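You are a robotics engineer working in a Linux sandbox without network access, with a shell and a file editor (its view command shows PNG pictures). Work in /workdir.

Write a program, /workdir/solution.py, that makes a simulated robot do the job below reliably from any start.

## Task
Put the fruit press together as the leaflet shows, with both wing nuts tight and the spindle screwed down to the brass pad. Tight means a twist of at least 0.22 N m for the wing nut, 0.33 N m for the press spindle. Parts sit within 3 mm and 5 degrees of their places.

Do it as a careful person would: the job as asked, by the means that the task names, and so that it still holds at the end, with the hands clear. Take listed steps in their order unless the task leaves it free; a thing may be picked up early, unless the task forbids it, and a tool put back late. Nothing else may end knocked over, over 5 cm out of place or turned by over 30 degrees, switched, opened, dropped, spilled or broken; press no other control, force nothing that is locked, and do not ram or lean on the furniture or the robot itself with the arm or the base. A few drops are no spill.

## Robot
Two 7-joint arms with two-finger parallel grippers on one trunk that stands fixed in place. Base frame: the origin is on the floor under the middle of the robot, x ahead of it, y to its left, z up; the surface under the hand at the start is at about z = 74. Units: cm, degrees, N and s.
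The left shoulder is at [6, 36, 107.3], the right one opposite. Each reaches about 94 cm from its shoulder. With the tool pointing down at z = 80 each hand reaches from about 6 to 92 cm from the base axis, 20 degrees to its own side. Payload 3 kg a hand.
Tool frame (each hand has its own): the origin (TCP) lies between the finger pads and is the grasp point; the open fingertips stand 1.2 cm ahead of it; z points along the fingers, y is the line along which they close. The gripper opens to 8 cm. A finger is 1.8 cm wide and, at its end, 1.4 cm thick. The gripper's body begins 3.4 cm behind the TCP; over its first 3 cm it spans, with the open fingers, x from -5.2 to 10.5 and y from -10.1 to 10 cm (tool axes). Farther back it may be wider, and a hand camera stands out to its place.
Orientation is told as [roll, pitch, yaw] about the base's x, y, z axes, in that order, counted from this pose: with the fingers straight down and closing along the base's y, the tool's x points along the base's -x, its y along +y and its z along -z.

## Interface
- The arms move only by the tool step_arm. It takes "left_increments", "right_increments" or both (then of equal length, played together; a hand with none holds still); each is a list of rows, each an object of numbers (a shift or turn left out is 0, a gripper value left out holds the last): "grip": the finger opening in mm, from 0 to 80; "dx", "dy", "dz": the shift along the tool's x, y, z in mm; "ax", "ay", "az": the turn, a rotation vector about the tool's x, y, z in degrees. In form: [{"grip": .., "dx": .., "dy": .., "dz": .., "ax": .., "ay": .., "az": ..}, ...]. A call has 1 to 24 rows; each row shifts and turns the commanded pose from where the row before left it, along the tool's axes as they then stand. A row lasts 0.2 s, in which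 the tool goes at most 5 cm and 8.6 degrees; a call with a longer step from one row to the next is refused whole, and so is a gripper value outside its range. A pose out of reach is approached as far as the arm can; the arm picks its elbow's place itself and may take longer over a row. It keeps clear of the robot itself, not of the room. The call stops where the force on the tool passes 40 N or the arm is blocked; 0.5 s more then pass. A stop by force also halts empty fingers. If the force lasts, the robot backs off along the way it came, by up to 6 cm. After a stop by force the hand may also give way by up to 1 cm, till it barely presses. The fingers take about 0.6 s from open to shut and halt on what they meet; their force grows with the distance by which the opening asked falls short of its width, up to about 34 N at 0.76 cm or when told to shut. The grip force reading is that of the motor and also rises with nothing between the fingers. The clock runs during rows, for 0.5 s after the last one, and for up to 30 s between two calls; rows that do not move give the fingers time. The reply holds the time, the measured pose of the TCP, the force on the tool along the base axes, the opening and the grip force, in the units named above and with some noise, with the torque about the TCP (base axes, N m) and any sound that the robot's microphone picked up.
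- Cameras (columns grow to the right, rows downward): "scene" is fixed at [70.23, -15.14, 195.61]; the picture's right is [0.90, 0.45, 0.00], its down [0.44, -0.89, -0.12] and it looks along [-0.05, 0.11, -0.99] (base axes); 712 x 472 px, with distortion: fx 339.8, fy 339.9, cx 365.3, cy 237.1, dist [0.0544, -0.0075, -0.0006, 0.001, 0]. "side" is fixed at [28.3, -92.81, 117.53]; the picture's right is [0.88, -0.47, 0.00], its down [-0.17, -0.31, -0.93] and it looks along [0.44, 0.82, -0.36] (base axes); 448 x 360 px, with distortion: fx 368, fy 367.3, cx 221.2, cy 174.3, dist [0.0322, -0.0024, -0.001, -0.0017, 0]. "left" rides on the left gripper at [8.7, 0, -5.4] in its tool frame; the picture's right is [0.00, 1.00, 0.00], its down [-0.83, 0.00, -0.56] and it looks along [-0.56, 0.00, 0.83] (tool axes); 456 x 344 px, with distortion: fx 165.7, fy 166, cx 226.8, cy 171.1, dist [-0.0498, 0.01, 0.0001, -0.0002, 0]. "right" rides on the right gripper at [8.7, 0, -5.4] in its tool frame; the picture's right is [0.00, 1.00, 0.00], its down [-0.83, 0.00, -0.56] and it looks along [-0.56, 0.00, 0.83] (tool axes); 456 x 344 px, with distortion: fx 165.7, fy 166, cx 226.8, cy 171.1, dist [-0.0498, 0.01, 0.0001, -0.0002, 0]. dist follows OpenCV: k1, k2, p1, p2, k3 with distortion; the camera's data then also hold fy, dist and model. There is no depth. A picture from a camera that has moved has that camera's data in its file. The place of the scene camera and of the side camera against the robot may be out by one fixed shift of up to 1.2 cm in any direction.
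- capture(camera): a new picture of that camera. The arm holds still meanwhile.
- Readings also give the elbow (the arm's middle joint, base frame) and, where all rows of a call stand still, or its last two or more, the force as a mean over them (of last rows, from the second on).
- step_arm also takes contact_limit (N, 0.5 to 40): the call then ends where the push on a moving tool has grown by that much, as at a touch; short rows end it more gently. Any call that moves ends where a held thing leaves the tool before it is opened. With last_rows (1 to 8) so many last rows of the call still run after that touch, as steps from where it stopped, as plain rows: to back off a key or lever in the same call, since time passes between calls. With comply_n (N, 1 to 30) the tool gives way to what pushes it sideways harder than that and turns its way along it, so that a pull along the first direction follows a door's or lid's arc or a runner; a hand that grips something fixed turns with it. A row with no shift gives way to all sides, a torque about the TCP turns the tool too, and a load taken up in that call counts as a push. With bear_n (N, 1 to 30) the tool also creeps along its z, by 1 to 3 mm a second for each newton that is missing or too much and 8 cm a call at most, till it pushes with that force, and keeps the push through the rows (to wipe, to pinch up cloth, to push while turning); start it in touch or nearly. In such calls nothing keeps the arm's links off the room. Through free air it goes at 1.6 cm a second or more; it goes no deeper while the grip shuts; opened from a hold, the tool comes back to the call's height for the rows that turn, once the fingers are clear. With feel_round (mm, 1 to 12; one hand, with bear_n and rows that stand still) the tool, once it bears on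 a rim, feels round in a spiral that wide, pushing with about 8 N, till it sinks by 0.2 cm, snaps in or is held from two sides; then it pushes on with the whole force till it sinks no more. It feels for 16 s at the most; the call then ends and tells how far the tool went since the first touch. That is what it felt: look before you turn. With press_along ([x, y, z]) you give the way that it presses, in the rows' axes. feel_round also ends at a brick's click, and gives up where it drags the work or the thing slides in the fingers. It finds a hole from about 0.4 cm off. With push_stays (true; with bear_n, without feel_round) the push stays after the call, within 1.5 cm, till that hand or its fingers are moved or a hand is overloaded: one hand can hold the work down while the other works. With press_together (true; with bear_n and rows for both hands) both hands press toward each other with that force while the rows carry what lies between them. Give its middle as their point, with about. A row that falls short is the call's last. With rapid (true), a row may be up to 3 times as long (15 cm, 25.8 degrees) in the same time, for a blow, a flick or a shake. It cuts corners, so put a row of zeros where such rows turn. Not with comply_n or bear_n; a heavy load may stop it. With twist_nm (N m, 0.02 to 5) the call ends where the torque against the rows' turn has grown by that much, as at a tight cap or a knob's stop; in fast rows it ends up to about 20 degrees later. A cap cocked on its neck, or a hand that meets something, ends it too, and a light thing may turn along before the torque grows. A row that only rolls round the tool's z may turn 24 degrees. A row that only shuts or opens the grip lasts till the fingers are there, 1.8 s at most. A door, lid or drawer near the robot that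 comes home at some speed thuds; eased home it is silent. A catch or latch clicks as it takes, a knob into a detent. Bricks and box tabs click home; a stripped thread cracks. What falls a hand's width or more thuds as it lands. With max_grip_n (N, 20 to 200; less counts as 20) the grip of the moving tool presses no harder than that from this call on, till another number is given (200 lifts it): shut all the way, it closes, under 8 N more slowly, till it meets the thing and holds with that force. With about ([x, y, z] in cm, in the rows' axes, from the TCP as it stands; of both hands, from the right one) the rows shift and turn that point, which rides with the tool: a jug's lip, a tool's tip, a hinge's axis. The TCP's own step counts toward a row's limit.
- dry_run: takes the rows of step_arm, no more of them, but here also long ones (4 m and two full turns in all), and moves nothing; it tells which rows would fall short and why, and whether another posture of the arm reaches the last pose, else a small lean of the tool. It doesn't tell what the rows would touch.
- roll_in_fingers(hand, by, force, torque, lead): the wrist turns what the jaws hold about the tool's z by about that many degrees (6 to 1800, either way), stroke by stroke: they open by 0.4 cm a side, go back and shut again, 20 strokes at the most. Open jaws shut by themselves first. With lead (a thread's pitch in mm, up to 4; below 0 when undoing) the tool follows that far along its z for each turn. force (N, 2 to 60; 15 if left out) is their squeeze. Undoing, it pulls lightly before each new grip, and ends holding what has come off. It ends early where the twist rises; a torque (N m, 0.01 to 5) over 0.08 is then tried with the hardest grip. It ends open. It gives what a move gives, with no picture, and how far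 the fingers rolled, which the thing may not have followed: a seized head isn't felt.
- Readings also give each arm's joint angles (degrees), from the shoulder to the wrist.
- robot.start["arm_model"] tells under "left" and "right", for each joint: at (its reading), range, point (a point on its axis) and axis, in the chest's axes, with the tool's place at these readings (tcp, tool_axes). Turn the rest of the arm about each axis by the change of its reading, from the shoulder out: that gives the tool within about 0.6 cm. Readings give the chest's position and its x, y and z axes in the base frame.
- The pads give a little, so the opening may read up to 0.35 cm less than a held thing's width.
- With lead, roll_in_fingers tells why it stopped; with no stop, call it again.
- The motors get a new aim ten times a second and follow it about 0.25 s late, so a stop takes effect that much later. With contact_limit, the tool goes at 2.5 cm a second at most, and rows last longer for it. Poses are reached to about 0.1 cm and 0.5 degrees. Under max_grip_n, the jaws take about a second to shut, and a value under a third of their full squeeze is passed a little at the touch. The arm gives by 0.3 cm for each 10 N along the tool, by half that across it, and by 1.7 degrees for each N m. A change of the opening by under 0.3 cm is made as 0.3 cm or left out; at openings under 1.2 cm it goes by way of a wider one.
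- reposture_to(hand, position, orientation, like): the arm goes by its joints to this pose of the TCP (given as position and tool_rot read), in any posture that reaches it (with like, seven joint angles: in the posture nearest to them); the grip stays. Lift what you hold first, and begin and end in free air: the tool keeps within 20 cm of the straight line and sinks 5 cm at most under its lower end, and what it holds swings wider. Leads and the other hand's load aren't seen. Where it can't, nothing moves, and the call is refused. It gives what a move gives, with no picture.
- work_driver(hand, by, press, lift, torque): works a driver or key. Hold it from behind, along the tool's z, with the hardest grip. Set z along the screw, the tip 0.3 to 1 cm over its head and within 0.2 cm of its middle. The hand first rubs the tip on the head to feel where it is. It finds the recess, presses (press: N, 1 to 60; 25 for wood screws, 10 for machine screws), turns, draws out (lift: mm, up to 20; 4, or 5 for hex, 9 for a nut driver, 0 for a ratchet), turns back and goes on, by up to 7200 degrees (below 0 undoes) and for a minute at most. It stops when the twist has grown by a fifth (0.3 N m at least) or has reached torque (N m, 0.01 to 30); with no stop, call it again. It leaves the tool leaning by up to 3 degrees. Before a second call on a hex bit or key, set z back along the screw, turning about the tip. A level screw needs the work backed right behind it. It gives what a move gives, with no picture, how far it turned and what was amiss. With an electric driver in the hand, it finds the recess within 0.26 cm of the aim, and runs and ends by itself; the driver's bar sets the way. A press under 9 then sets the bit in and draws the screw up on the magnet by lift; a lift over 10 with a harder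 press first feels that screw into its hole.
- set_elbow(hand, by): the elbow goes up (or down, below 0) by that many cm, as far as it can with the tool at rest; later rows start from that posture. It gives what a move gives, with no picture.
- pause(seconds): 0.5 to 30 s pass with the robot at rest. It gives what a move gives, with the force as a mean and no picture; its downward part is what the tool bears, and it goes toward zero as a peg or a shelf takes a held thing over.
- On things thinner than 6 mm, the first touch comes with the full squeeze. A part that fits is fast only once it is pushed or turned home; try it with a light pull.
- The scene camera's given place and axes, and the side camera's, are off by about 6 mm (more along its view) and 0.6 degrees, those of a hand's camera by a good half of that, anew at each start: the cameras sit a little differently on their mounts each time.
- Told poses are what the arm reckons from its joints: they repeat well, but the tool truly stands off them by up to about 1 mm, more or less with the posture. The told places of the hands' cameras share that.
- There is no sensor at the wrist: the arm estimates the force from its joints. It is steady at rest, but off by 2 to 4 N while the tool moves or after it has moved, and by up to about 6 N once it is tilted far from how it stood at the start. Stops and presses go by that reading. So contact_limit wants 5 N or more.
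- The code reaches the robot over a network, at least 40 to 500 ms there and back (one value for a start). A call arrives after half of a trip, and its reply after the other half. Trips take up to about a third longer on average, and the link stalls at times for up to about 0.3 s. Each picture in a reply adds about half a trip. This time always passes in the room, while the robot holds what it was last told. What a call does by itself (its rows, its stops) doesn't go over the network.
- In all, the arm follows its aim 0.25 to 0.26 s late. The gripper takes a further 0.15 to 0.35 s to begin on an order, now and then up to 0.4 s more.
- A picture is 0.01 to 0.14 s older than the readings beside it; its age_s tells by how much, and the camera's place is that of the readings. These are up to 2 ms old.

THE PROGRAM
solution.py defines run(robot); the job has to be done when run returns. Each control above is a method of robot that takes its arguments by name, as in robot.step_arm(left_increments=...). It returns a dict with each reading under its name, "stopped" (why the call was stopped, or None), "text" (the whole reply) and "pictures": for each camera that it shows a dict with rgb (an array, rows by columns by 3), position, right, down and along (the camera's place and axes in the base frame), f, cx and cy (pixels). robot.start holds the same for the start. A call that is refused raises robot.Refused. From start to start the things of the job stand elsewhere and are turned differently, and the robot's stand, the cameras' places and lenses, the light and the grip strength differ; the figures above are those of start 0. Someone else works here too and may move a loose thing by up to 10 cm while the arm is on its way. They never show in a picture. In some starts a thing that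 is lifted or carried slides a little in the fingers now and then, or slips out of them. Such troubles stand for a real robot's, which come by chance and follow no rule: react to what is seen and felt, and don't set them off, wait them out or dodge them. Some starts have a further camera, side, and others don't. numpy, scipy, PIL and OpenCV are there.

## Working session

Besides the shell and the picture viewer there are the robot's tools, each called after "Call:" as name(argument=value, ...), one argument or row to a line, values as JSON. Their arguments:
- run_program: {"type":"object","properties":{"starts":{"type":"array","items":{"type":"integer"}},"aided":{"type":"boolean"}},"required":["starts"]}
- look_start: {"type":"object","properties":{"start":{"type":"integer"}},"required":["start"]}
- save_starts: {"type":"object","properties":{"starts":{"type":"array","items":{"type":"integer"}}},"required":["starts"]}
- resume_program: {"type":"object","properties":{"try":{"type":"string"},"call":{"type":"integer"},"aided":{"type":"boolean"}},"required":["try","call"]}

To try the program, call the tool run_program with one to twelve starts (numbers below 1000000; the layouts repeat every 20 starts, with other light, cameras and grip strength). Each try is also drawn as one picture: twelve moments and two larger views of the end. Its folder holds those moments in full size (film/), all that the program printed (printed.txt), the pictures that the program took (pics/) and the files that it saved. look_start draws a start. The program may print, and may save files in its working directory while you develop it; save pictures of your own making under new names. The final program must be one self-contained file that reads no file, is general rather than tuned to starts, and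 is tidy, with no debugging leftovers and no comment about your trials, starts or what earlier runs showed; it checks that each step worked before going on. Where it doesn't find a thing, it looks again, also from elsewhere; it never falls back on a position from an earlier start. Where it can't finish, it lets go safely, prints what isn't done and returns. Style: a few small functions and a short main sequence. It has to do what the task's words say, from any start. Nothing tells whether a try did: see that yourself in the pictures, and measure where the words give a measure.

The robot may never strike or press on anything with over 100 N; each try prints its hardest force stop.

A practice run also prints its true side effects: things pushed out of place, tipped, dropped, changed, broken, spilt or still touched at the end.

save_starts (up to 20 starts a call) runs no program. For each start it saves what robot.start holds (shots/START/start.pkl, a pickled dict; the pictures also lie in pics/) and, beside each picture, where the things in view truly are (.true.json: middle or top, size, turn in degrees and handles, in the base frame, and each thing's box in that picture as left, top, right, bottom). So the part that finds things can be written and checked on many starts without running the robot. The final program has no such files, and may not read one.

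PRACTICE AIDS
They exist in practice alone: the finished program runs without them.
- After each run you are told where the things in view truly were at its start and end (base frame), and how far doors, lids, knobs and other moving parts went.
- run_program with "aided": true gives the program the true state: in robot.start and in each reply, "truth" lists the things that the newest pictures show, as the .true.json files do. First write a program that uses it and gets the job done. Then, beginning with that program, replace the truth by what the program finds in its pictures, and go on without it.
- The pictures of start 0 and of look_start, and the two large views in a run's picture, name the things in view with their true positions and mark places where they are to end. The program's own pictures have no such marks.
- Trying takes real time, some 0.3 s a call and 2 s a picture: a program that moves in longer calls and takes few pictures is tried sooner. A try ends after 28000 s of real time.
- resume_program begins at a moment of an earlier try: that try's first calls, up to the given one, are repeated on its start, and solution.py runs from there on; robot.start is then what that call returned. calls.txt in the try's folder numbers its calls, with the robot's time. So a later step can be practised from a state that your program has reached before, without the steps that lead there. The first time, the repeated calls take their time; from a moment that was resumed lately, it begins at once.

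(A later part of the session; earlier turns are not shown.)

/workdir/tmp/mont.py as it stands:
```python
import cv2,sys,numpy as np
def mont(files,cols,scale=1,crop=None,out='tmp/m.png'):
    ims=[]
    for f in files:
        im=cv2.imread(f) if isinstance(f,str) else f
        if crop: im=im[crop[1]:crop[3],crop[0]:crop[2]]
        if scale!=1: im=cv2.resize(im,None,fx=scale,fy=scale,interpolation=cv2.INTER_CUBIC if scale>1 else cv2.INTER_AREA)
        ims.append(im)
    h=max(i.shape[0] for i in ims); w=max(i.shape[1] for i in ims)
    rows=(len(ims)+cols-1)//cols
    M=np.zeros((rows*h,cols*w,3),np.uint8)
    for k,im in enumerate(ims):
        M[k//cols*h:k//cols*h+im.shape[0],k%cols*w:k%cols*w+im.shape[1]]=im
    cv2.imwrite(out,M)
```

View /workdir/tmp/a.png

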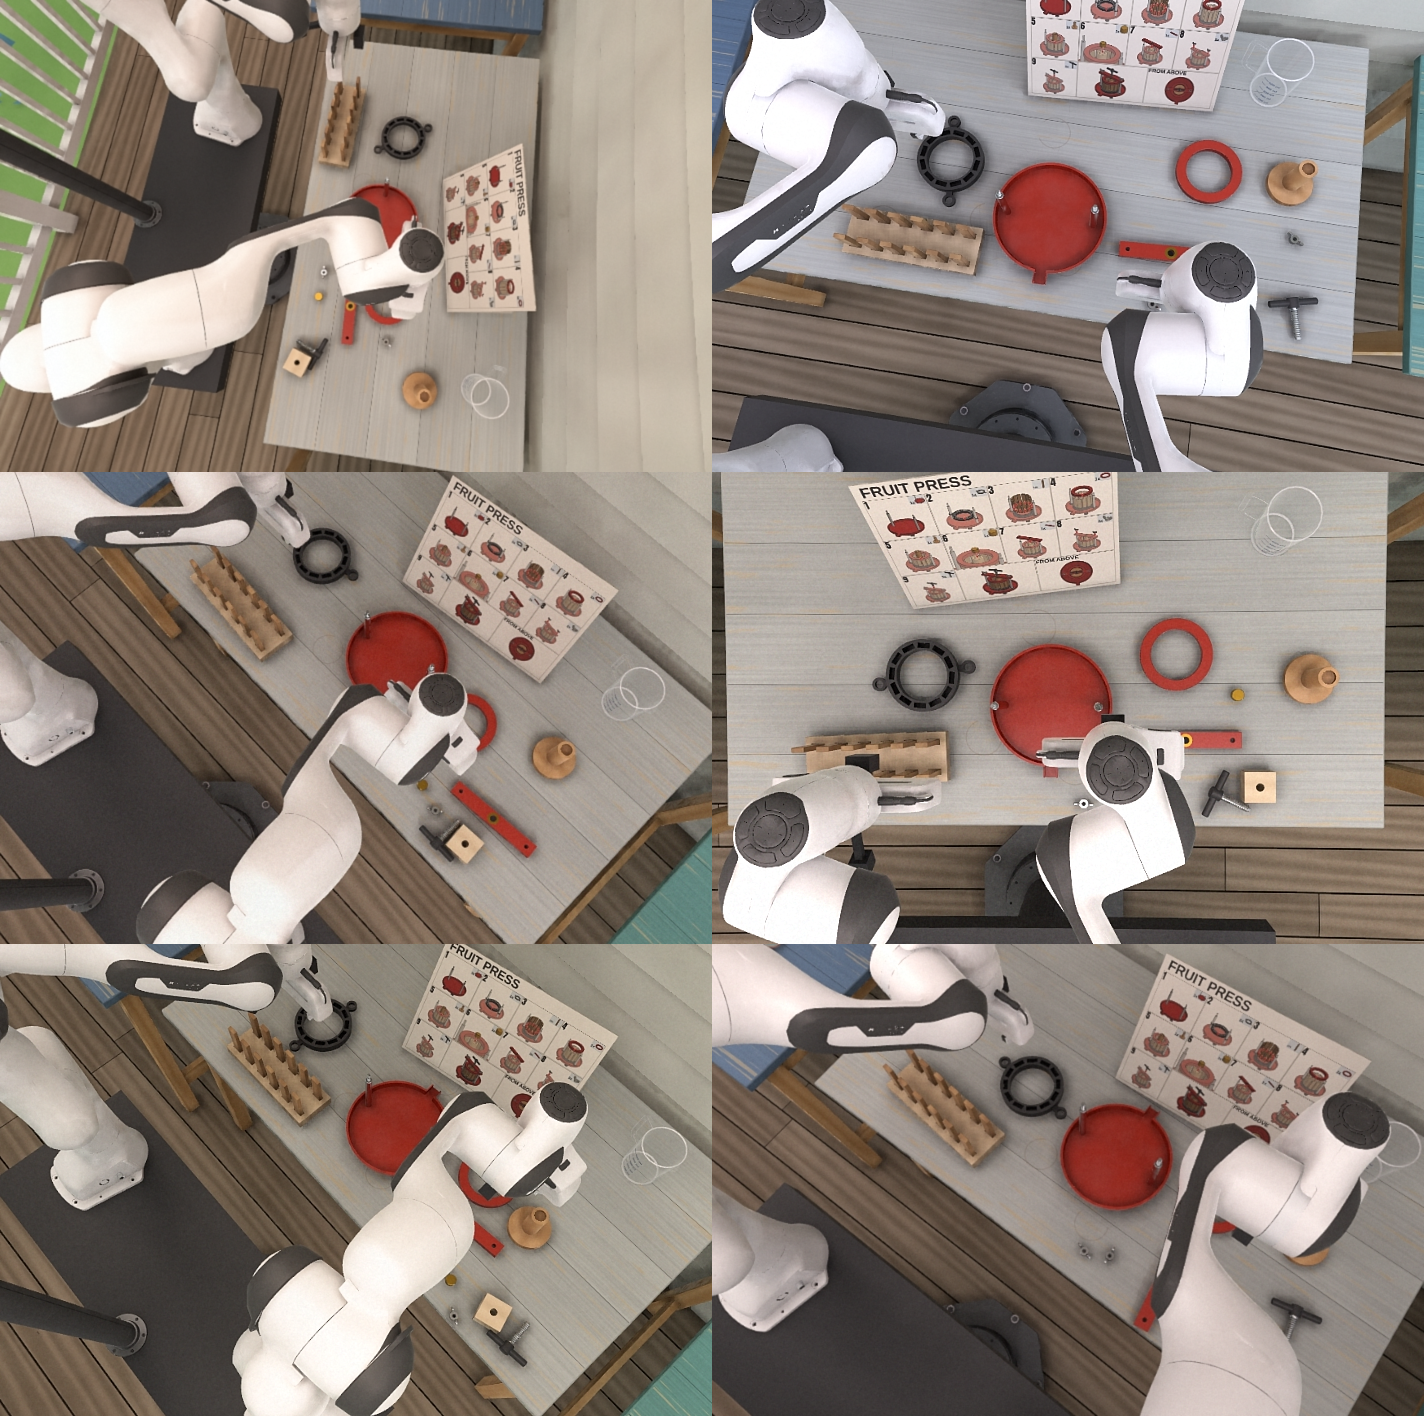

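View /workdir/tmp/b.png

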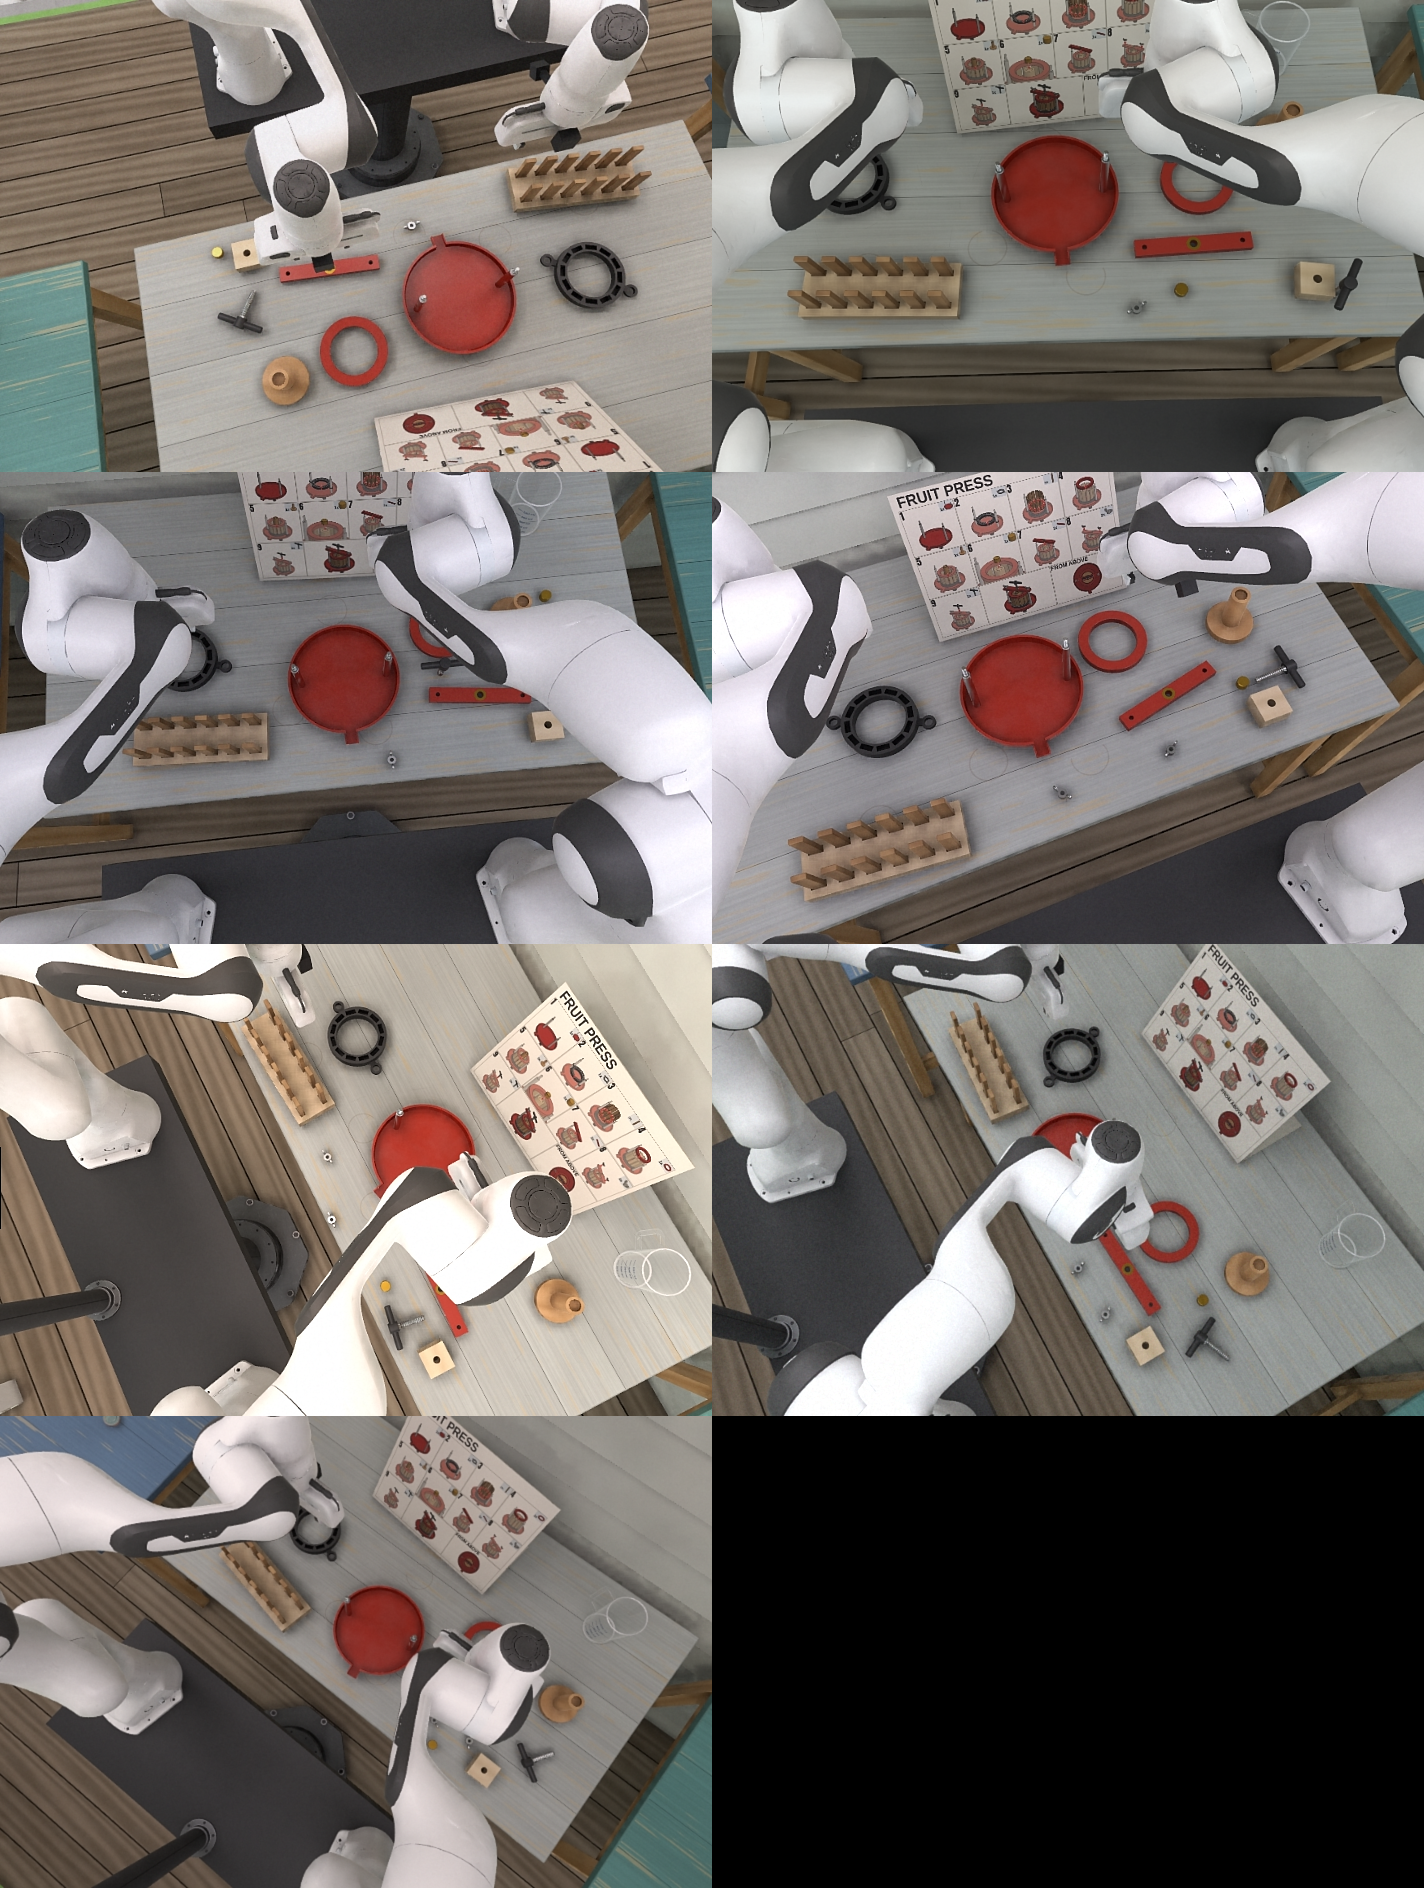

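```bash
cd /workdir; python3 -c "
import sys,json,pickle,glob; sys.path.insert(0,'tmp')
from mont import *
for i in range(20):
    s=pickle.load(open('shots/%d/start.pkl'%i,'rb')); P=s['pictures']
    T={}
    for f in glob.glob('shots/%d/pics/*.true.json'%i):
        for t in json.load(open(f))['things']:
            T[(t['name'],tuple(t['centre']))]=t
    st=[t for t in T.values() if t['name']=='oak stave']
    c=np.mean([t['centre'] for t in st],0).round(1)
    print(i,'L',np.round(s['left_position']),'R',np.round(s['right_position']),'cam',P['scene']['position'].round(),P['scene']['f'],'hf',P['left']['f'],P['right']['f'],'side' in P, 'chest',s['chest position'][2])
    print('   staves',len(st),c,st[0]['yaw'], '; '.join('%s %s y%d'%(t['name'],t['centre'],t['yaw']) for t in sorted(T.values(),key=lambda t:t['name']) if t['name']!='oak stave'))
    if i==0: S0={t['name']:t['size'] for t in T.values()}
    for t in T.values():
        if S0.get(t['name'])!=t['size']: print('      size',t['name'],t['size'])
"
```

```text
0 L [ 53.  31. 102.] R [ 51. -20. 110.] cam [ 70. -15. 196.] 339.8 hf 165.7 165.7 True chest 107.28
   staves 12 [61.  32.6 79.6] -92.0 beech ram [79.2, -49.2, 79.4] y-119; press pan [72.9, 1.4, 82.9] y-93; socket ring [85.6, 43.7, 75.0] y129; top hoop [89.1, -27.4, 74.7] y139
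1 L [ 55.  33. 109.] R [ 60. -16. 106.] cam [ 41. -15. 193.] 542.0 hf 165.7 165.7 True chest 107.28
   staves 12 [50.3 32.8 79.6] -91.0 beech ram [73.9, -44.6, 79.4] y36; press pan [67.0, 1.5, 82.9] y-99; socket ring [75.5, 44.3, 75.0] y30; top hoop [77.5, -23.4, 74.7] y-82
2 L [ 51.  31. 101.] R [ 66. -15. 100.] cam [  3.  -2. 189.] 634.3 hf 165.7 165.7 True chest 107.3
   staves 12 [37.6 35.3 79.6] -101.0 beech ram [64.2, -41.6, 79.4] y47; press pan [50.9, -0.7, 82.9] y-91; socket ring [62.1, 35.0, 75.0] y-16; top hoop [56.5, -23.7, 74.7] y-92
3 L [ 54.  20. 107.] R [ 56. -19. 103.] cam [ 77.   0. 194.] 576.3 hf 165.7 165.7 True chest 107.31
   staves 12 [61.6 33.8 79.6] -86.0 beech ram [85.3, -45.5, 79.4] y-165; press pan [73.7, 0.0, 82.9] y-95; socket ring [92.2, 35.8, 75.0] y134; top hoop [86.8, -22.5, 74.7] y-90
4 L [ 57.  20. 107.] R [ 56. -27. 102.] cam [ 24. -22. 188.] 486.2 hf 165.7 165.7 True chest 107.31
   staves 12 [40.6 31.6 79.6] -89.0 beech ram [63.9, -38.5, 79.4] y-177; press pan [61.8, 1.8, 82.9] y-94; socket ring [65.1, 43.1, 75.0] y-11; top hoop [67.3, -22.2, 74.7] y162
5 L [ 49.  26. 109.] R [ 62. -20. 107.] cam [ 43. -19. 191.] 489.9 hf 165.7 165.7 True chest 107.29
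   staves 12 [52.7 29.  79.6] -86.0 beech ram [71.5, -43.8, 79.4] y-92; press pan [62.2, -5.1, 82.9] y-89; socket ring [73.1, 16.5, 75.0] y1; top hoop [78.0, -27.7, 74.7] y-79
6 L [ 56.  23. 110.] R [ 53. -30. 109.] cam [ 82. -23. 187.] 370.6 hf 165.7 165.7 True chest 107.29
   staves 12 [52.1 26.2 79.6] -93.0 beech ram [84.6, -43.7, 79.4] y63; press pan [65.8, -2.1, 82.9] y-91; socket ring [69.6, 28.6, 75.0] y92; top hoop [80.4, -26.0, 74.7] y-89
7 L [ 43.  37. 111.] R [ 64. -12. 107.] cam [ 57. -24. 192.] 380.5 hf 165.7 165.7 True chest 107.31
   staves 12 [40.3 37.9 79.6] -94.0 beech ram [74.0, -40.9, 79.4] y91; press pan [57.5, 6.1, 82.9] y84; socket ring [60.8, 36.4, 75.0] y32; top hoop [62.0, -17.0, 74.7] y-90
8 L [ 64.  20. 109.] R [ 46. -29. 101.] cam [ 35. -15. 188.] 531.7 hf 165.7 165.7 True chest 107.31
   staves 12 [52.5 23.  79.6] -91.0 beech ram [78.1, -54.8, 79.4] y-71; press pan [60.5, -4.8, 82.9] y-90; socket ring [71.8, 19.3, 75.0] y-172; top hoop [78.2, -37.3, 74.7] y1
9 L [ 62.  19. 111.] R [ 56. -30. 102.] cam [ 29. -41. 221.] 634.3 hf 165.7 165.7 True chest 107.28
   staves 12 [52.  26.3 79.6] -94.0 beech ram [79.0, -51.5, 79.4] y-48; press pan [67.9, -10.2, 82.9] y-86; socket ring [75.6, 22.9, 75.0] y104; top hoop [70.4, -31.9, 74.7] y180
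10 L [ 50.  18. 108.] R [ 55. -16. 104.] cam [ 63. -14. 192.] 579.7 hf 165.7 165.7 True chest 107.3
   staves 12 [50.9 30.1 79.6] -88.0 beech ram [66.5, -55.5, 79.4] y170; press pan [60.3, -5.0, 82.9] y-91; socket ring [67.6, 21.1, 75.0] y101; top hoop [71.5, -29.7, 74.7] y168
11 L [ 52.  20. 109.] R [ 60. -33. 105.] cam [ 13. -45. 215.] 634.3 hf 165.7 165.7 True chest 107.29
   staves 12 [47.4 26.5 79.6] -90.0 beech ram [65.0, -41.4, 79.4] y-99; press pan [59.8, -4.1, 82.9] y95; socket ring [65.0, 30.0, 75.0] y177; top hoop [67.0, -27.0, 74.7] y-90
12 L [ 62.  24. 102.] R [ 62. -31. 108.] cam [ 27. -22. 188.] 537.2 hf 165.7 165.7 True chest 107.29
   staves 12 [49.8 32.1 79.6] -96.0 beech ram [72.3, -47.1, 79.4] y15; press pan [64.6, -5.2, 82.9] y88; socket ring [66.5, 20.6, 75.0] y83; top hoop [69.0, -27.7, 74.7] y2
13 L [ 50.  14. 103.] R [ 60. -29. 100.] cam [ 85. -27. 187.] 519.1 hf 165.7 165.7 True chest 107.3
   staves 12 [51.6 29.7 79.6] -97.0 beech ram [78.6, -42.9, 79.4] y111; press pan [69.6, -3.6, 82.9] y-87; socket ring [72.7, 26.1, 75.0] y54; top hoop [76.2, -27.8, 74.7] y-91
14 L [ 52.  34. 106.] R [ 54. -11. 104.] cam [  4.   3. 188.] 628.3 hf 165.7 165.7 True chest 107.3
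   staves 12 [36.7 37.6 79.6] -92.0 beech ram [66.8, -38.4, 79.4] y-92; press pan [53.3, 6.0, 82.9] y-85; socket ring [59.6, 46.0, 75.0] y56; top hoop [57.9, -21.7, 74.7] y-115
15 L [ 53.  25. 108.] R [ 61. -20. 105.] cam [ 20.  -5. 190.] 530.4 hf 165.7 165.7 True chest 107.3
   staves 12 [40.  27.8 79.6] -93.0 beech ram [60.7, -42.1, 79.4] y-99; press pan [48.7, -3.6, 82.9] y-88; socket ring [58.5, 31.3, 75.0] y-105; top hoop [60.4, -26.5, 74.7] y-1
16 L [ 55.  32. 108.] R [ 57. -23. 102.] cam [  4.  12. 181.] 586.2 hf 165.7 165.7 True chest 107.3
   staves 12 [35.4 35.6 79.6] -95.0 beech ram [56.1, -42.7, 79.4] y171; press pan [54.5, 3.4, 82.9] y-93; socket ring [60.3, 31.1, 75.0] y-111; top hoop [60.9, -18.1, 74.7] y-177
17 L [ 51.  32. 106.] R [ 61. -21. 110.] cam [ 43. -17. 192.] 493.5 hf 165.7 165.7 True chest 107.31
   staves 12 [45.3 30.6 79.6] -86.0 beech ram [76.0, -46.8, 79.4] y2; press pan [63.0, -4.0, 82.9] y-75; socket ring [63.9, 30.1, 75.0] y94; top hoop [72.2, -29.2, 74.7] y179
18 L [ 63.  28. 108.] R [ 52. -17. 108.] cam [ 30. -44. 217.] 634.3 hf 165.7 165.7 True chest 107.29
   staves 12 [51.7 36.1 79.6] -94.0 beech ram [78.7, -38.3, 79.4] y-102; press pan [58.0, 2.0, 82.9] y-3; socket ring [71.9, 29.4, 75.0] y22; top hoop [68.5, -21.3, 74.7] y-92
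19 L [ 57.  21. 109.] R [ 52. -26. 103.] cam [ 30. -16. 191.] 434.8 hf 165.7 165.7 True chest 107.31
   staves 12 [44.  30.  79.6] -102.0 beech ram [66.4, -51.3, 79.4] y88; press pan [51.3, -3.1, 82.9] y-82; socket ring [64.7, 29.4, 75.0] y69; top hoop [67.2, -28.5, 74.7] y-93
```

```bash
cd /workdir; cat > tmp/geo.py <<'E'
import numpy as np, cv2, json, pickle
def K(c): return np.array([[c['f'],0,c['cx']],[0,c['fy'],c['cy']],[0,0,1.]])
def RC(c): return np.array([c['right'],c['down'],c['along']],float)
def rays(c,uv):
    n=cv2.undistortPoints(np.asarray(uv,float).reshape(-1,1,2),K(c),np.array(c['dist'],float)).reshape(-1,2)
    return np.c_[n,np.ones(len(n))]@RC(c)
def onz(c,uv,z):
    d=rays(c,uv); p=np.array(c['position'],float)
    return p+d*((z-p[2])/d[:,2])[:,None]
def proj(c,P):
    q=(np.asarray(P,float).reshape(-1,3)-c['position'])@RC(c).T
    return cv2.projectPoints(q,np.zeros(3),np.zeros(3),K(c),np.array(c['dist'],float))[0].reshape(-1,2)
def tri(obs):
    A=np.zeros((3,3));b=np.zeros(3)
    for c,uv in obs:
        d=rays(c,uv)[0]; d/=np.linalg.norm(d); M=np.eye(3)-np.outer(d,d); A+=M; b+=M@np.array(c['position'])
    return np.linalg.solve(A,b)
def start(i): return pickle.load(open('/workdir/shots/%d/start.pkl'%i,'rb'))
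def loadpic(f):
    c=json.load(open(f[:-4]+'.json')); 
    for k in ('position','right','down','along','dist'): c[k]=np.array(c[k],float)
    c['rgb']=cv2.imread(f)[:,:,::-1].copy(); return c
def ortho(c,x0,x1,y0,y1,z,ppc):
    xs=np.arange(x1,x0,-1/ppc); ys=np.arange(y1,y0,-1/ppc)
    X,Y=np.meshgrid(xs,ys,indexing='ij')
    uv=proj(c,np.c_[X.ravel(),Y.ravel(),np.full(X.size,z)]).astype(np.float32).reshape(*X.shape,2)
    return cv2.remap(c['rgb'],uv[...,0],uv[...,1],cv2.INTER_CUBIC)
E
python3 -c "
import sys; sys.path.insert(0,'tmp')
from geo import *
P=start(0)['pictures']; s=P['scene']; d=P['side']
A=lambda u,v:(250+u/4,80+v/4); C=lambda u,v:(90+u/4,70+v/4)
print(onz(s,[A(880,452),A(652,858)],74))
print(tri([(s,A(1185,466)),(d,C(641,35))]),tri([(s,A(898,992)),(d,C(926,95))]),tri([(s,A(652,858)),(d,C(728,467))]))
for n,a,c in [('pad',(339,717),(351,548)),('nut1',(329,777),(407,580)),('nut2',(378,813),(488,567)),('bar',(385,899),(596,587)),('barh1',(433,803),(524,530)),('barh2',(336,997),(685,657)),('block',(212,1005),(590,710)),('tip',(144,965),(457,804)),('T',(149,1052),(606,840)),('rod1',(648,516),(408,196)),('rod2',(531,720),(511,248)),('ramtop',(358,1235),(1025,567))]:
    print(n,tri([(s,A(*a)),(d,C(*c))]).round(1))
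P=start(16)['pictures']; s=P['scene']
print(onz(s,[(937-712,645-472),(1133-712,597-472)],74))
"
```

```text
[[ 90.61442192  29.33577373  74.        ]
 [ 87.84287686 -12.8214274   74.        ]]
[104.93108223  27.43970404 101.94794275] [102.1082504  -13.95125023 101.9857739 ] [ 87.54745218 -12.88795454  76.28123046]
pad [ 57.9 -14.1  77.1]
nut1 [ 59.4 -19.1  76.7]
nut2 [ 64.6 -20.   76.8]
bar [ 68.5 -26.2  77.3]
barh1 [ 68.5 -17.1  77.2]
barh2 [ 68.5 -35.4  77.2]
block [ 59.7 -40.2  79.2]
tip [ 52.6 -40.4  76.3]
T [ 56.7 -46.5  76.9]
rod1 [73.4 10.1 93.2]
rod2 [72.5 -8.  93.3]
ramtop [ 78.2 -48.7  86.2]
[[ 74.50857573  16.62133122  74.        ]
 [ 70.97666886 -26.89086273  74.        ]]
```

```bash
cd /workdir; cat > tmp/lib0.py <<'E'
import numpy as np, cv2, time, pickle
from scipy.spatial.transform import Rotation as Rot
DOWN=np.diag([-1.,1,-1])
def rot(yaw=0,pitch=0,roll=0): return Rot.from_euler('xyz',[roll,pitch,yaw],degrees=True).as_matrix()@DOWN
class Arm:
    def __init__(s,robot,hand):
        s.r=robot; s.h=hand; s.last=robot.start
    def pose(s):
        e=s.last[s.h+'_tool_rot']
        return np.array(s.last[s.h+'_position'],float), rot(e[2],e[1],e[0])
    def rows(s,p,R,step=4.5,turn=8.0,p0=None,R0=None):
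        if p0 is None: p0,R0=s.pose()
        rv=Rot.from_matrix(R0.T@R).as_rotvec(degrees=True)
        n=int(max(1,np.ceil(np.linalg.norm(p-p0)/step),np.ceil(np.linalg.norm(rv)/turn)))
        out=[];Rk=R0
        for k in range(n):
            d=Rk.T@(p-p0)/n*10
            out.append(dict(dx=d[0],dy=d[1],dz=d[2],ax=rv[0]/n,ay=rv[1]/n,az=rv[2]/n))
            Rk=Rk@Rot.from_rotvec(rv/n,degrees=True).as_matrix()
        return [{k:float(v) for k,v in r.items()} for r in out]
    def step(s,rows,**kw):
        for i in range(0,len(rows),24):
            s.last=s.r.step_arm(**{s.h+'_increments':rows[i:i+24]},**kw)
            if s.last['stopped']: print('stopped',s.last['stopped']); break
        return s.last
    def go(s,p,R,step=4.5,turn=8.0,**kw):
        p=np.array(p,float)
        r=s.step(s.rows(p,R,step,turn),**kw)
        q,Q=s.pose()
        print(s.h,'go',p.round(2),'err',(q-p).round(2),Rot.from_matrix(R.T@Q).as_rotvec(degrees=True).round(2),'t',r['clock'],list(r.get('pictures',{})))
        return r
    def grip(s,mm,**kw): return s.step([dict(grip=mm)],**kw)
    def pic(s,cam=None):
        r=s.r.capture(camera=cam or s.h); return r['pictures'][cam or s.h]
CAM=np.array([8.7,0,-5.4])
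E
cat tmp/lib0.py > solution.py; cat >> solution.py <<'E'
def run(robot):
    print(dir(robot))
    L=Arm(robot,'left');R=Arm(robot,'right')
    a=np.array([74.5,16.6,74.]);b=np.array([71,-26.9,74.])
    u=(b-a)/np.linalg.norm(b-a); back=np.cross([0,0,1],u)
    v=back*0.49+np.array([0,0,0.87]); n=-back*0.87+np.array([0,0,.49])
    yaw=np.degrees(np.arctan2(back[1],back[0]))
    r=L.go([40,45,110],rot())
    print(r['text']); print({k:v for k,v in r.items() if k not in('text','pictures')})
    Q=rot(yaw,-27)
    R.go([45,-20,112],Q)
    for hv,us in ((24,(6,16,26,36)),(15.5,(36,26,16,6))):
        for hu in us:
            c=a+u*hu+v*hv+n*13.5
            R.go(c-Q@CAM,Q)
            R.pic()
    r=robot.capture(camera='scene'); print(r['text'])
    print(robot.dry_run(right_increments=[dict(dx=-100,dz=-100)]))
E
```

```text
(no output)
```

Call:
run_program(
  starts=[16],
)

```text
start 16: the program ran to its end; ended at 17 s after 20 calls; force stops 0; side effects: none; picture: runs/002_start16/film.png
truly, at the start (base frame, cm): press pan middle [54.5, 3.4, 82.9], turned -93.0 degrees; socket ring middle [60.3, 31.1, 75.0], turned -111.0 degrees; oak stave middle [33.5, 47.3, 79.6], turned -95.0 degrees; oak stave middle [33.1, 42.7, 79.6], turned -95.0 degrees; oak stave middle [32.7, 38.2, 79.6], turned -95.0 degrees; oak stave middle [32.2, 33.6, 79.6], turned -95.0 degrees; oak stave middle [31.8, 29.0, 79.6], turned -95.0 degrees; oak stave middle [31.4, 24.4, 79.6], turned -95.0 degrees; oak stave middle [39.5, 46.8, 79.6], turned -95.0 degrees; oak stave middle [39.1, 42.2, 79.6], turned -95.0 degrees; oak stave middle [38.6, 37.6, 79.6], turned -95.0 degrees; oak stave middle [38.2, 33.0, 79.6], turned -95.0 degrees; oak stave middle [37.8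, 28.5, 79.6], turned -95.0 degrees; oak stave middle [37.4, 23.9, 79.6], turned -95.0 degrees; top hoop middle [60.9, -18.1, 74.7], turned -177.0 degrees; beech ram middle [56.1, -42.7, 79.4], turned 171.0 degrees
truly, at the end (base frame, cm): press pan middle [54.5, 3.4, 82.9], turned -93.0 degrees; socket ring middle [60.3, 31.1, 75.0], turned -111.0 degrees; oak stave middle [33.5, 47.3, 79.6], turned -95.0 degrees; oak stave middle [33.1, 42.7, 79.6], turned -95.0 degrees; oak stave middle [32.7, 38.2, 79.6], turned -95.0 degrees; oak stave middle [32.2, 33.6, 79.6], turned -95.0 degrees; oak stave middle [31.8, 29.0, 79.6], turned -95.0 degrees; oak stave middle [31.4, 24.4, 79.6], turned -95.0 degrees; oak stave middle [39.5, 46.8, 79.6], turned -95.0 degrees; oak stave middle [39.1, 42.2, 79.6], turned -95.0 degrees; oak stave middle [38.6, 37.6, 79.6], turned -95.0 degrees; oak stave middle [38.2, 33.0, 79.6], turned -95.0 degrees; oak stave middle [37.8, 28.5, 79.6], turned -95.0 degrees; oak stave middle [37.4, 23.9, 79.6], turned -95.0 degrees; top hoop middle [60.9, -18.1, 74.7], turned -177.0 degrees; beech ram middle [56.1, -42.7, 79.4], turned 171.0 degrees
nger_force: 0.1
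left_joint angles: [-7.4, -37.2, -6.6, 149.2, -4.1, 67.8, -11.2]
left_elbow: [-6.59, 35.29, 137.39]
right_position: [56.75, -22.55, 101.6]
right_tool_rot: [0.0, 0.1, -0.1]
right_ft_force: [0.2, 0.4, -0.3]
right_torque: [-0.17, 0.05, 0.15]
right_opening: 8.0
right_finger_force: 0.1
right_joint angles: [8.7, -0.3, 6.2, 127.5, 0.1, 52.9, 14.9]
right_elbow: [13.79, -33.9, 138.9]
left joints allow a turn about the tool's z of: [250.0, -190.0]
chest position: [0.03, 0.01, 107.3]
chest axes: [[1.0, 0.0001, -0.0002], [-0.0001, 1.0, 0.0], [0.0002, 0.0, 1.0]]
{'stopped': None, 'clock': 1.6, 'left_position': [39.95, 44.95, 109.94], 'left_tool_rot': [-0.2, -0.2, -0.1], 'left_ft_force': [-1.1, -0.4, 0.4], 'left_torque': [0.05, -0.32, 0.09], 'left_opening': 8.0, 'left_finger_force': 0.1, 'left_joint angles': [-7.4, -37.2, -6.6, 149.2, -4.1, 67.8, -11.2], 'left_elbow': [-6.59, 35.29, 137.39], 'right_position': [56.75, -22.55, 101.6], 'right_tool_rot': [0.0, 0.1, -0.1], 'right_ft_force': [0.2, 0.4, -0.3], 'right_torque': [-0.17, 0.05, 0.15], 'right_opening': 8.0, 'right_finger_force': 0.1, 'right_joint angles': [8.7, -0.3, 6.2, 127.5, 0.1, 52.9, 14.9], 'right_elbow': [13.79, -33.9, 138.9], "left joints allow a turn about the tool's z of": [250.0, -190.0], 'chest position': [0.03, 0.01, 107.3], 'chest axes': [[1.0, 0.0001, -0.0002], [-0.0001, 1.0, 0.0], [0.0002, 0.0, 1.0]]}
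right go [ 45. -20. 112.] err [-0.07 -0.05 -0.01] [ 0.05 -0.1   0.09] t 3.1 []
right go [ 84.2    9.8  100.63] err [-3.06 -1.96  0.83] [-0.05 -0.1  -0.09] t 6.7 []
right go [ 83.4   -0.17 100.63] err [ 0.06  0.18 -0.01] [ 0.1 -0.  -0. ] t 8.8 []
right go [ 82.6  -10.14 100.63] err [-0.03 -0.05 -0.02] [-0.  -0.1 -0. ] t 10.2 []
right go [ 81.8  -20.1  100.63] err [ 0.18 -0.14 -0.  ] [-0.25  0.2  -0.09] t 12.1 []
right go [ 77.65 -19.77  93.24] err [-0.07 -0.    0.03] [ 0.01  0.1  -0.18] t 13.3 []
right go [78.45 -9.8  93.24] err [ 0.06 -0.01 -0.08] [ 0.21  0.2  -0.18] t 14.5 []
right go [79.25  0.17 93.24] err [ 0.03 -0.03  0.05] [ 0.07 -0.3   0.53] t 15.8 []
right go [80.05 10.13 93.24] err [-0.13  0.08 -0.01] [ 0.15 -0.2  -0.09] t 17.2 []
taken
{'stopped': None, 'text': 'right hand would fall short: row 1 (row 1: the arm is stretched; short by 12.5 cm and 0.0 degrees; no clear posture reaches the last pose from here)', 'right hand would fall short': 'row 1 (row 1: the arm is stretched; short by 12.5 cm and 0.0 degrees; no clear posture reaches the last pose from here)', 'pictures': {}}
```

```bash
cd /workdir; ls runs/002_start16 runs/002_start16/pics; head -c 900 runs/002_start16/printed.txt; cat runs/002_start16/calls.txt | cut -c1-200 | head; python3 -c "
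import sys,glob; sys.path.insert(0,'tmp')
from mont import *
f=sorted(glob.glob('runs/002_start16/pics/*right.png'))
print(f)
f=f[-8:]
mont(f[:4],2,2.2,(60,20,400,300),'tmp/a.png')
mont(f[4:],2,2.2,(60,20,400,300),'tmp/b.png')
"
```

```text
runs/002_start16:
calls.txt
film
film.png
pics
printed.txt
solution.py

runs/002_start16/pics:
000_left.json
000_left.png
000_right.json
000_right.png
000_scene.json
000_scene.png
000_side.json
000_side.png
005_right.json
005_right.png
007_right.json
007_right.png
009_right.json
009_right.png
012_right.json
012_right.png
014_right.json
014_right.png
016_right.json
016_right.png
018_right.json
018_right.png
021_right.json
021_right.png
022_scene.json
022_scene.png
['Refused', '__class__', '__delattr__', '__dict__', '__dir__', '__doc__', '__eq__', '__firstlineno__', '__format__', '__ge__', '__getattr__', '__getattribute__', '__getstate__', '__gt__', '__hash__', '__init__', '__init_subclass__', '__le__', '__lt__', '__module__', '__ne__', '__new__', '__reduce__', '__reduce_ex__', '__repr__', '__setattr__', '__sizeof__', '__static_attributes__', '__str__', '__subclasshook__', '__weakref__', '_answer', '_n', 'start']
left go [ 40.  45. 110.] err [-0.05 -0.05 -0.06] [ 0.2 -0.2  0.1] t 1.6 []
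clock: 1.6
left_position: [39.95, 44.95, 109.94]
left_tool_rot: [-0.2, -0.2, -0.1]
left_ft_force: [-1.1, -0.4, 0.4]
left_torque: [0.05, -0.32, 0.09]
left_opening: 8.0
left_finger_force: 0.1
left_joint angles: [-7.4, -37.2, -6.6, 149.2, -4.1, 67.8, -11.2]
left_elbow: [-6.59, 35.29, 137.39]
right_position: [56.75, -22.55, 101.6]
right_tool_rot: [0.0, 0.1, -0.1]
right_1 1.6 s step_arm
2 3.1 s step_arm
3 6.7 s step_arm
4 6.7 s capture
5 8.8 s step_arm
6 8.8 s capture
7 10.2 s step_arm
8 10.2 s capture
9 12.1 s step_arm
10 12.2 s capture
['runs/002_start16/pics/000_right.png', 'runs/002_start16/pics/005_right.png', 'runs/002_start16/pics/007_right.png', 'runs/002_start16/pics/009_right.png', 'runs/002_start16/pics/012_right.png', 'runs/002_start16/pics/014_right.png', 'runs/002_start16/pics/016_right.png', 'runs/002_start16/pics/018_right.png', 'runs/002_start16/pics/021_right.png']
```

View /workdir/tmp/a.png

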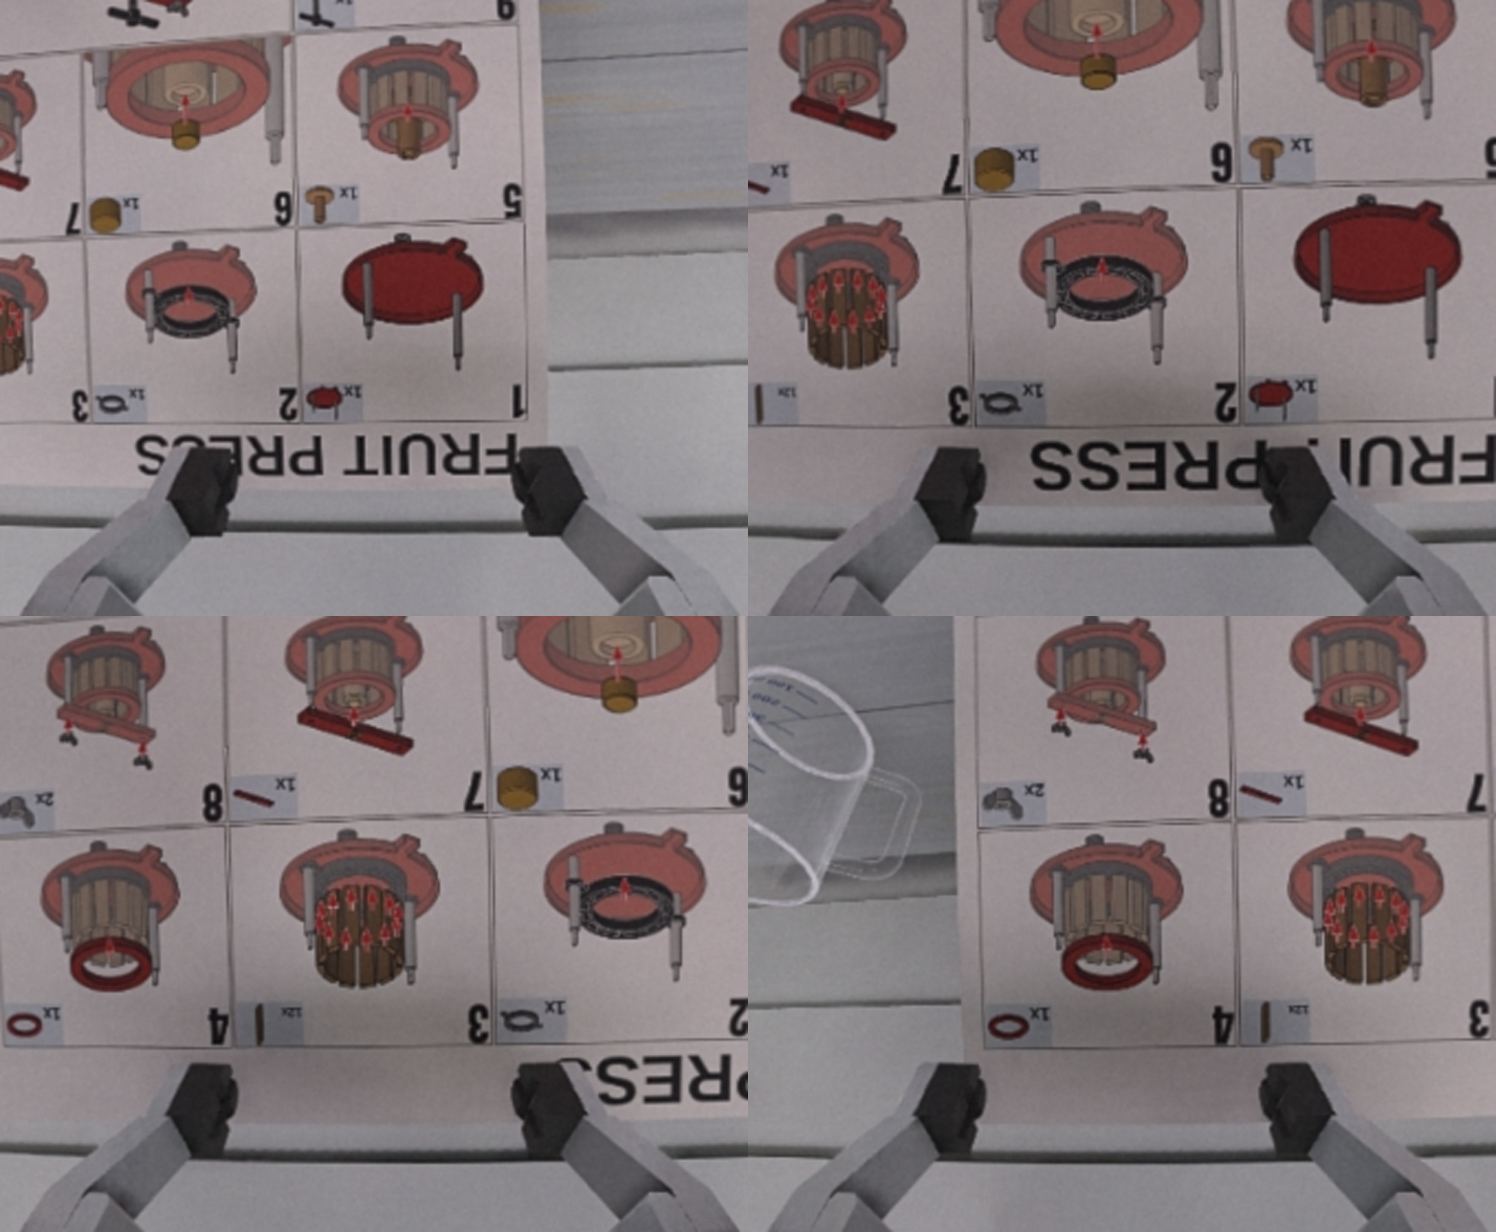

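View /workdir/tmp/b.png

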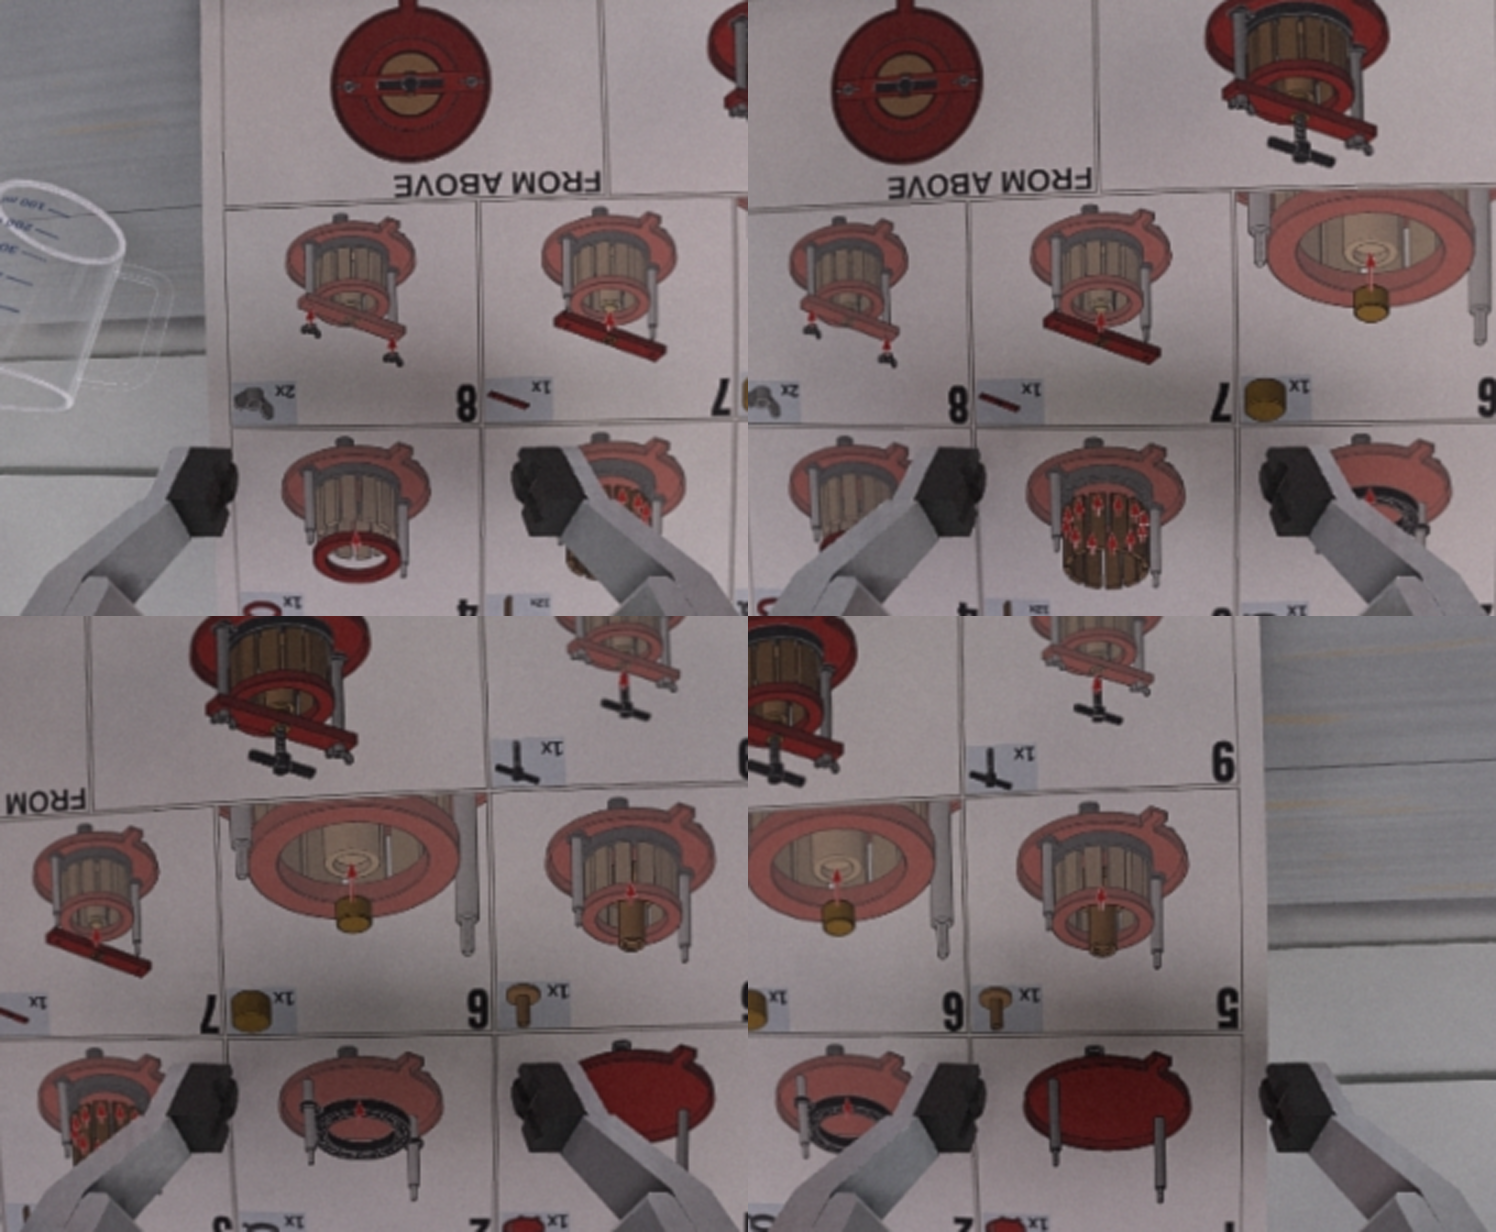

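```bash
cd /workdir; python3 -c "
import sys; sys.path.insert(0,'tmp')
from geo import *
s=start(16)['pictures']['scene']
for n,u,v,z in [('hoop',1113,641,75.5),('pan',1021,690,77),('bar',1168,697,75.5),('pad',1243,683,75),('T',1290,667,75),('tip',1256,680,75),('block',1272,704,77.5),('n1',1063,793,75),('n2',1171,749,75)]:
    print(n,onz(s,[(u-712,v-472)],z).round(1))
"
```

```text
hoop [[ 61.4 -18.1  75.5]]
pan [[56.6  3.7 77. ]]
bar [[ 45.4 -23.4  75.5]]
pad [[ 43.  -39.1  75. ]]
T [[ 42.9 -49.6  75. ]]
tip [[ 42.7 -41.8  75. ]]
block [[ 36.  -40.9  77.5]]
n1 [[34.4  3.1 75. ]]
n2 [[ 35.2 -19.5  75. ]]
```

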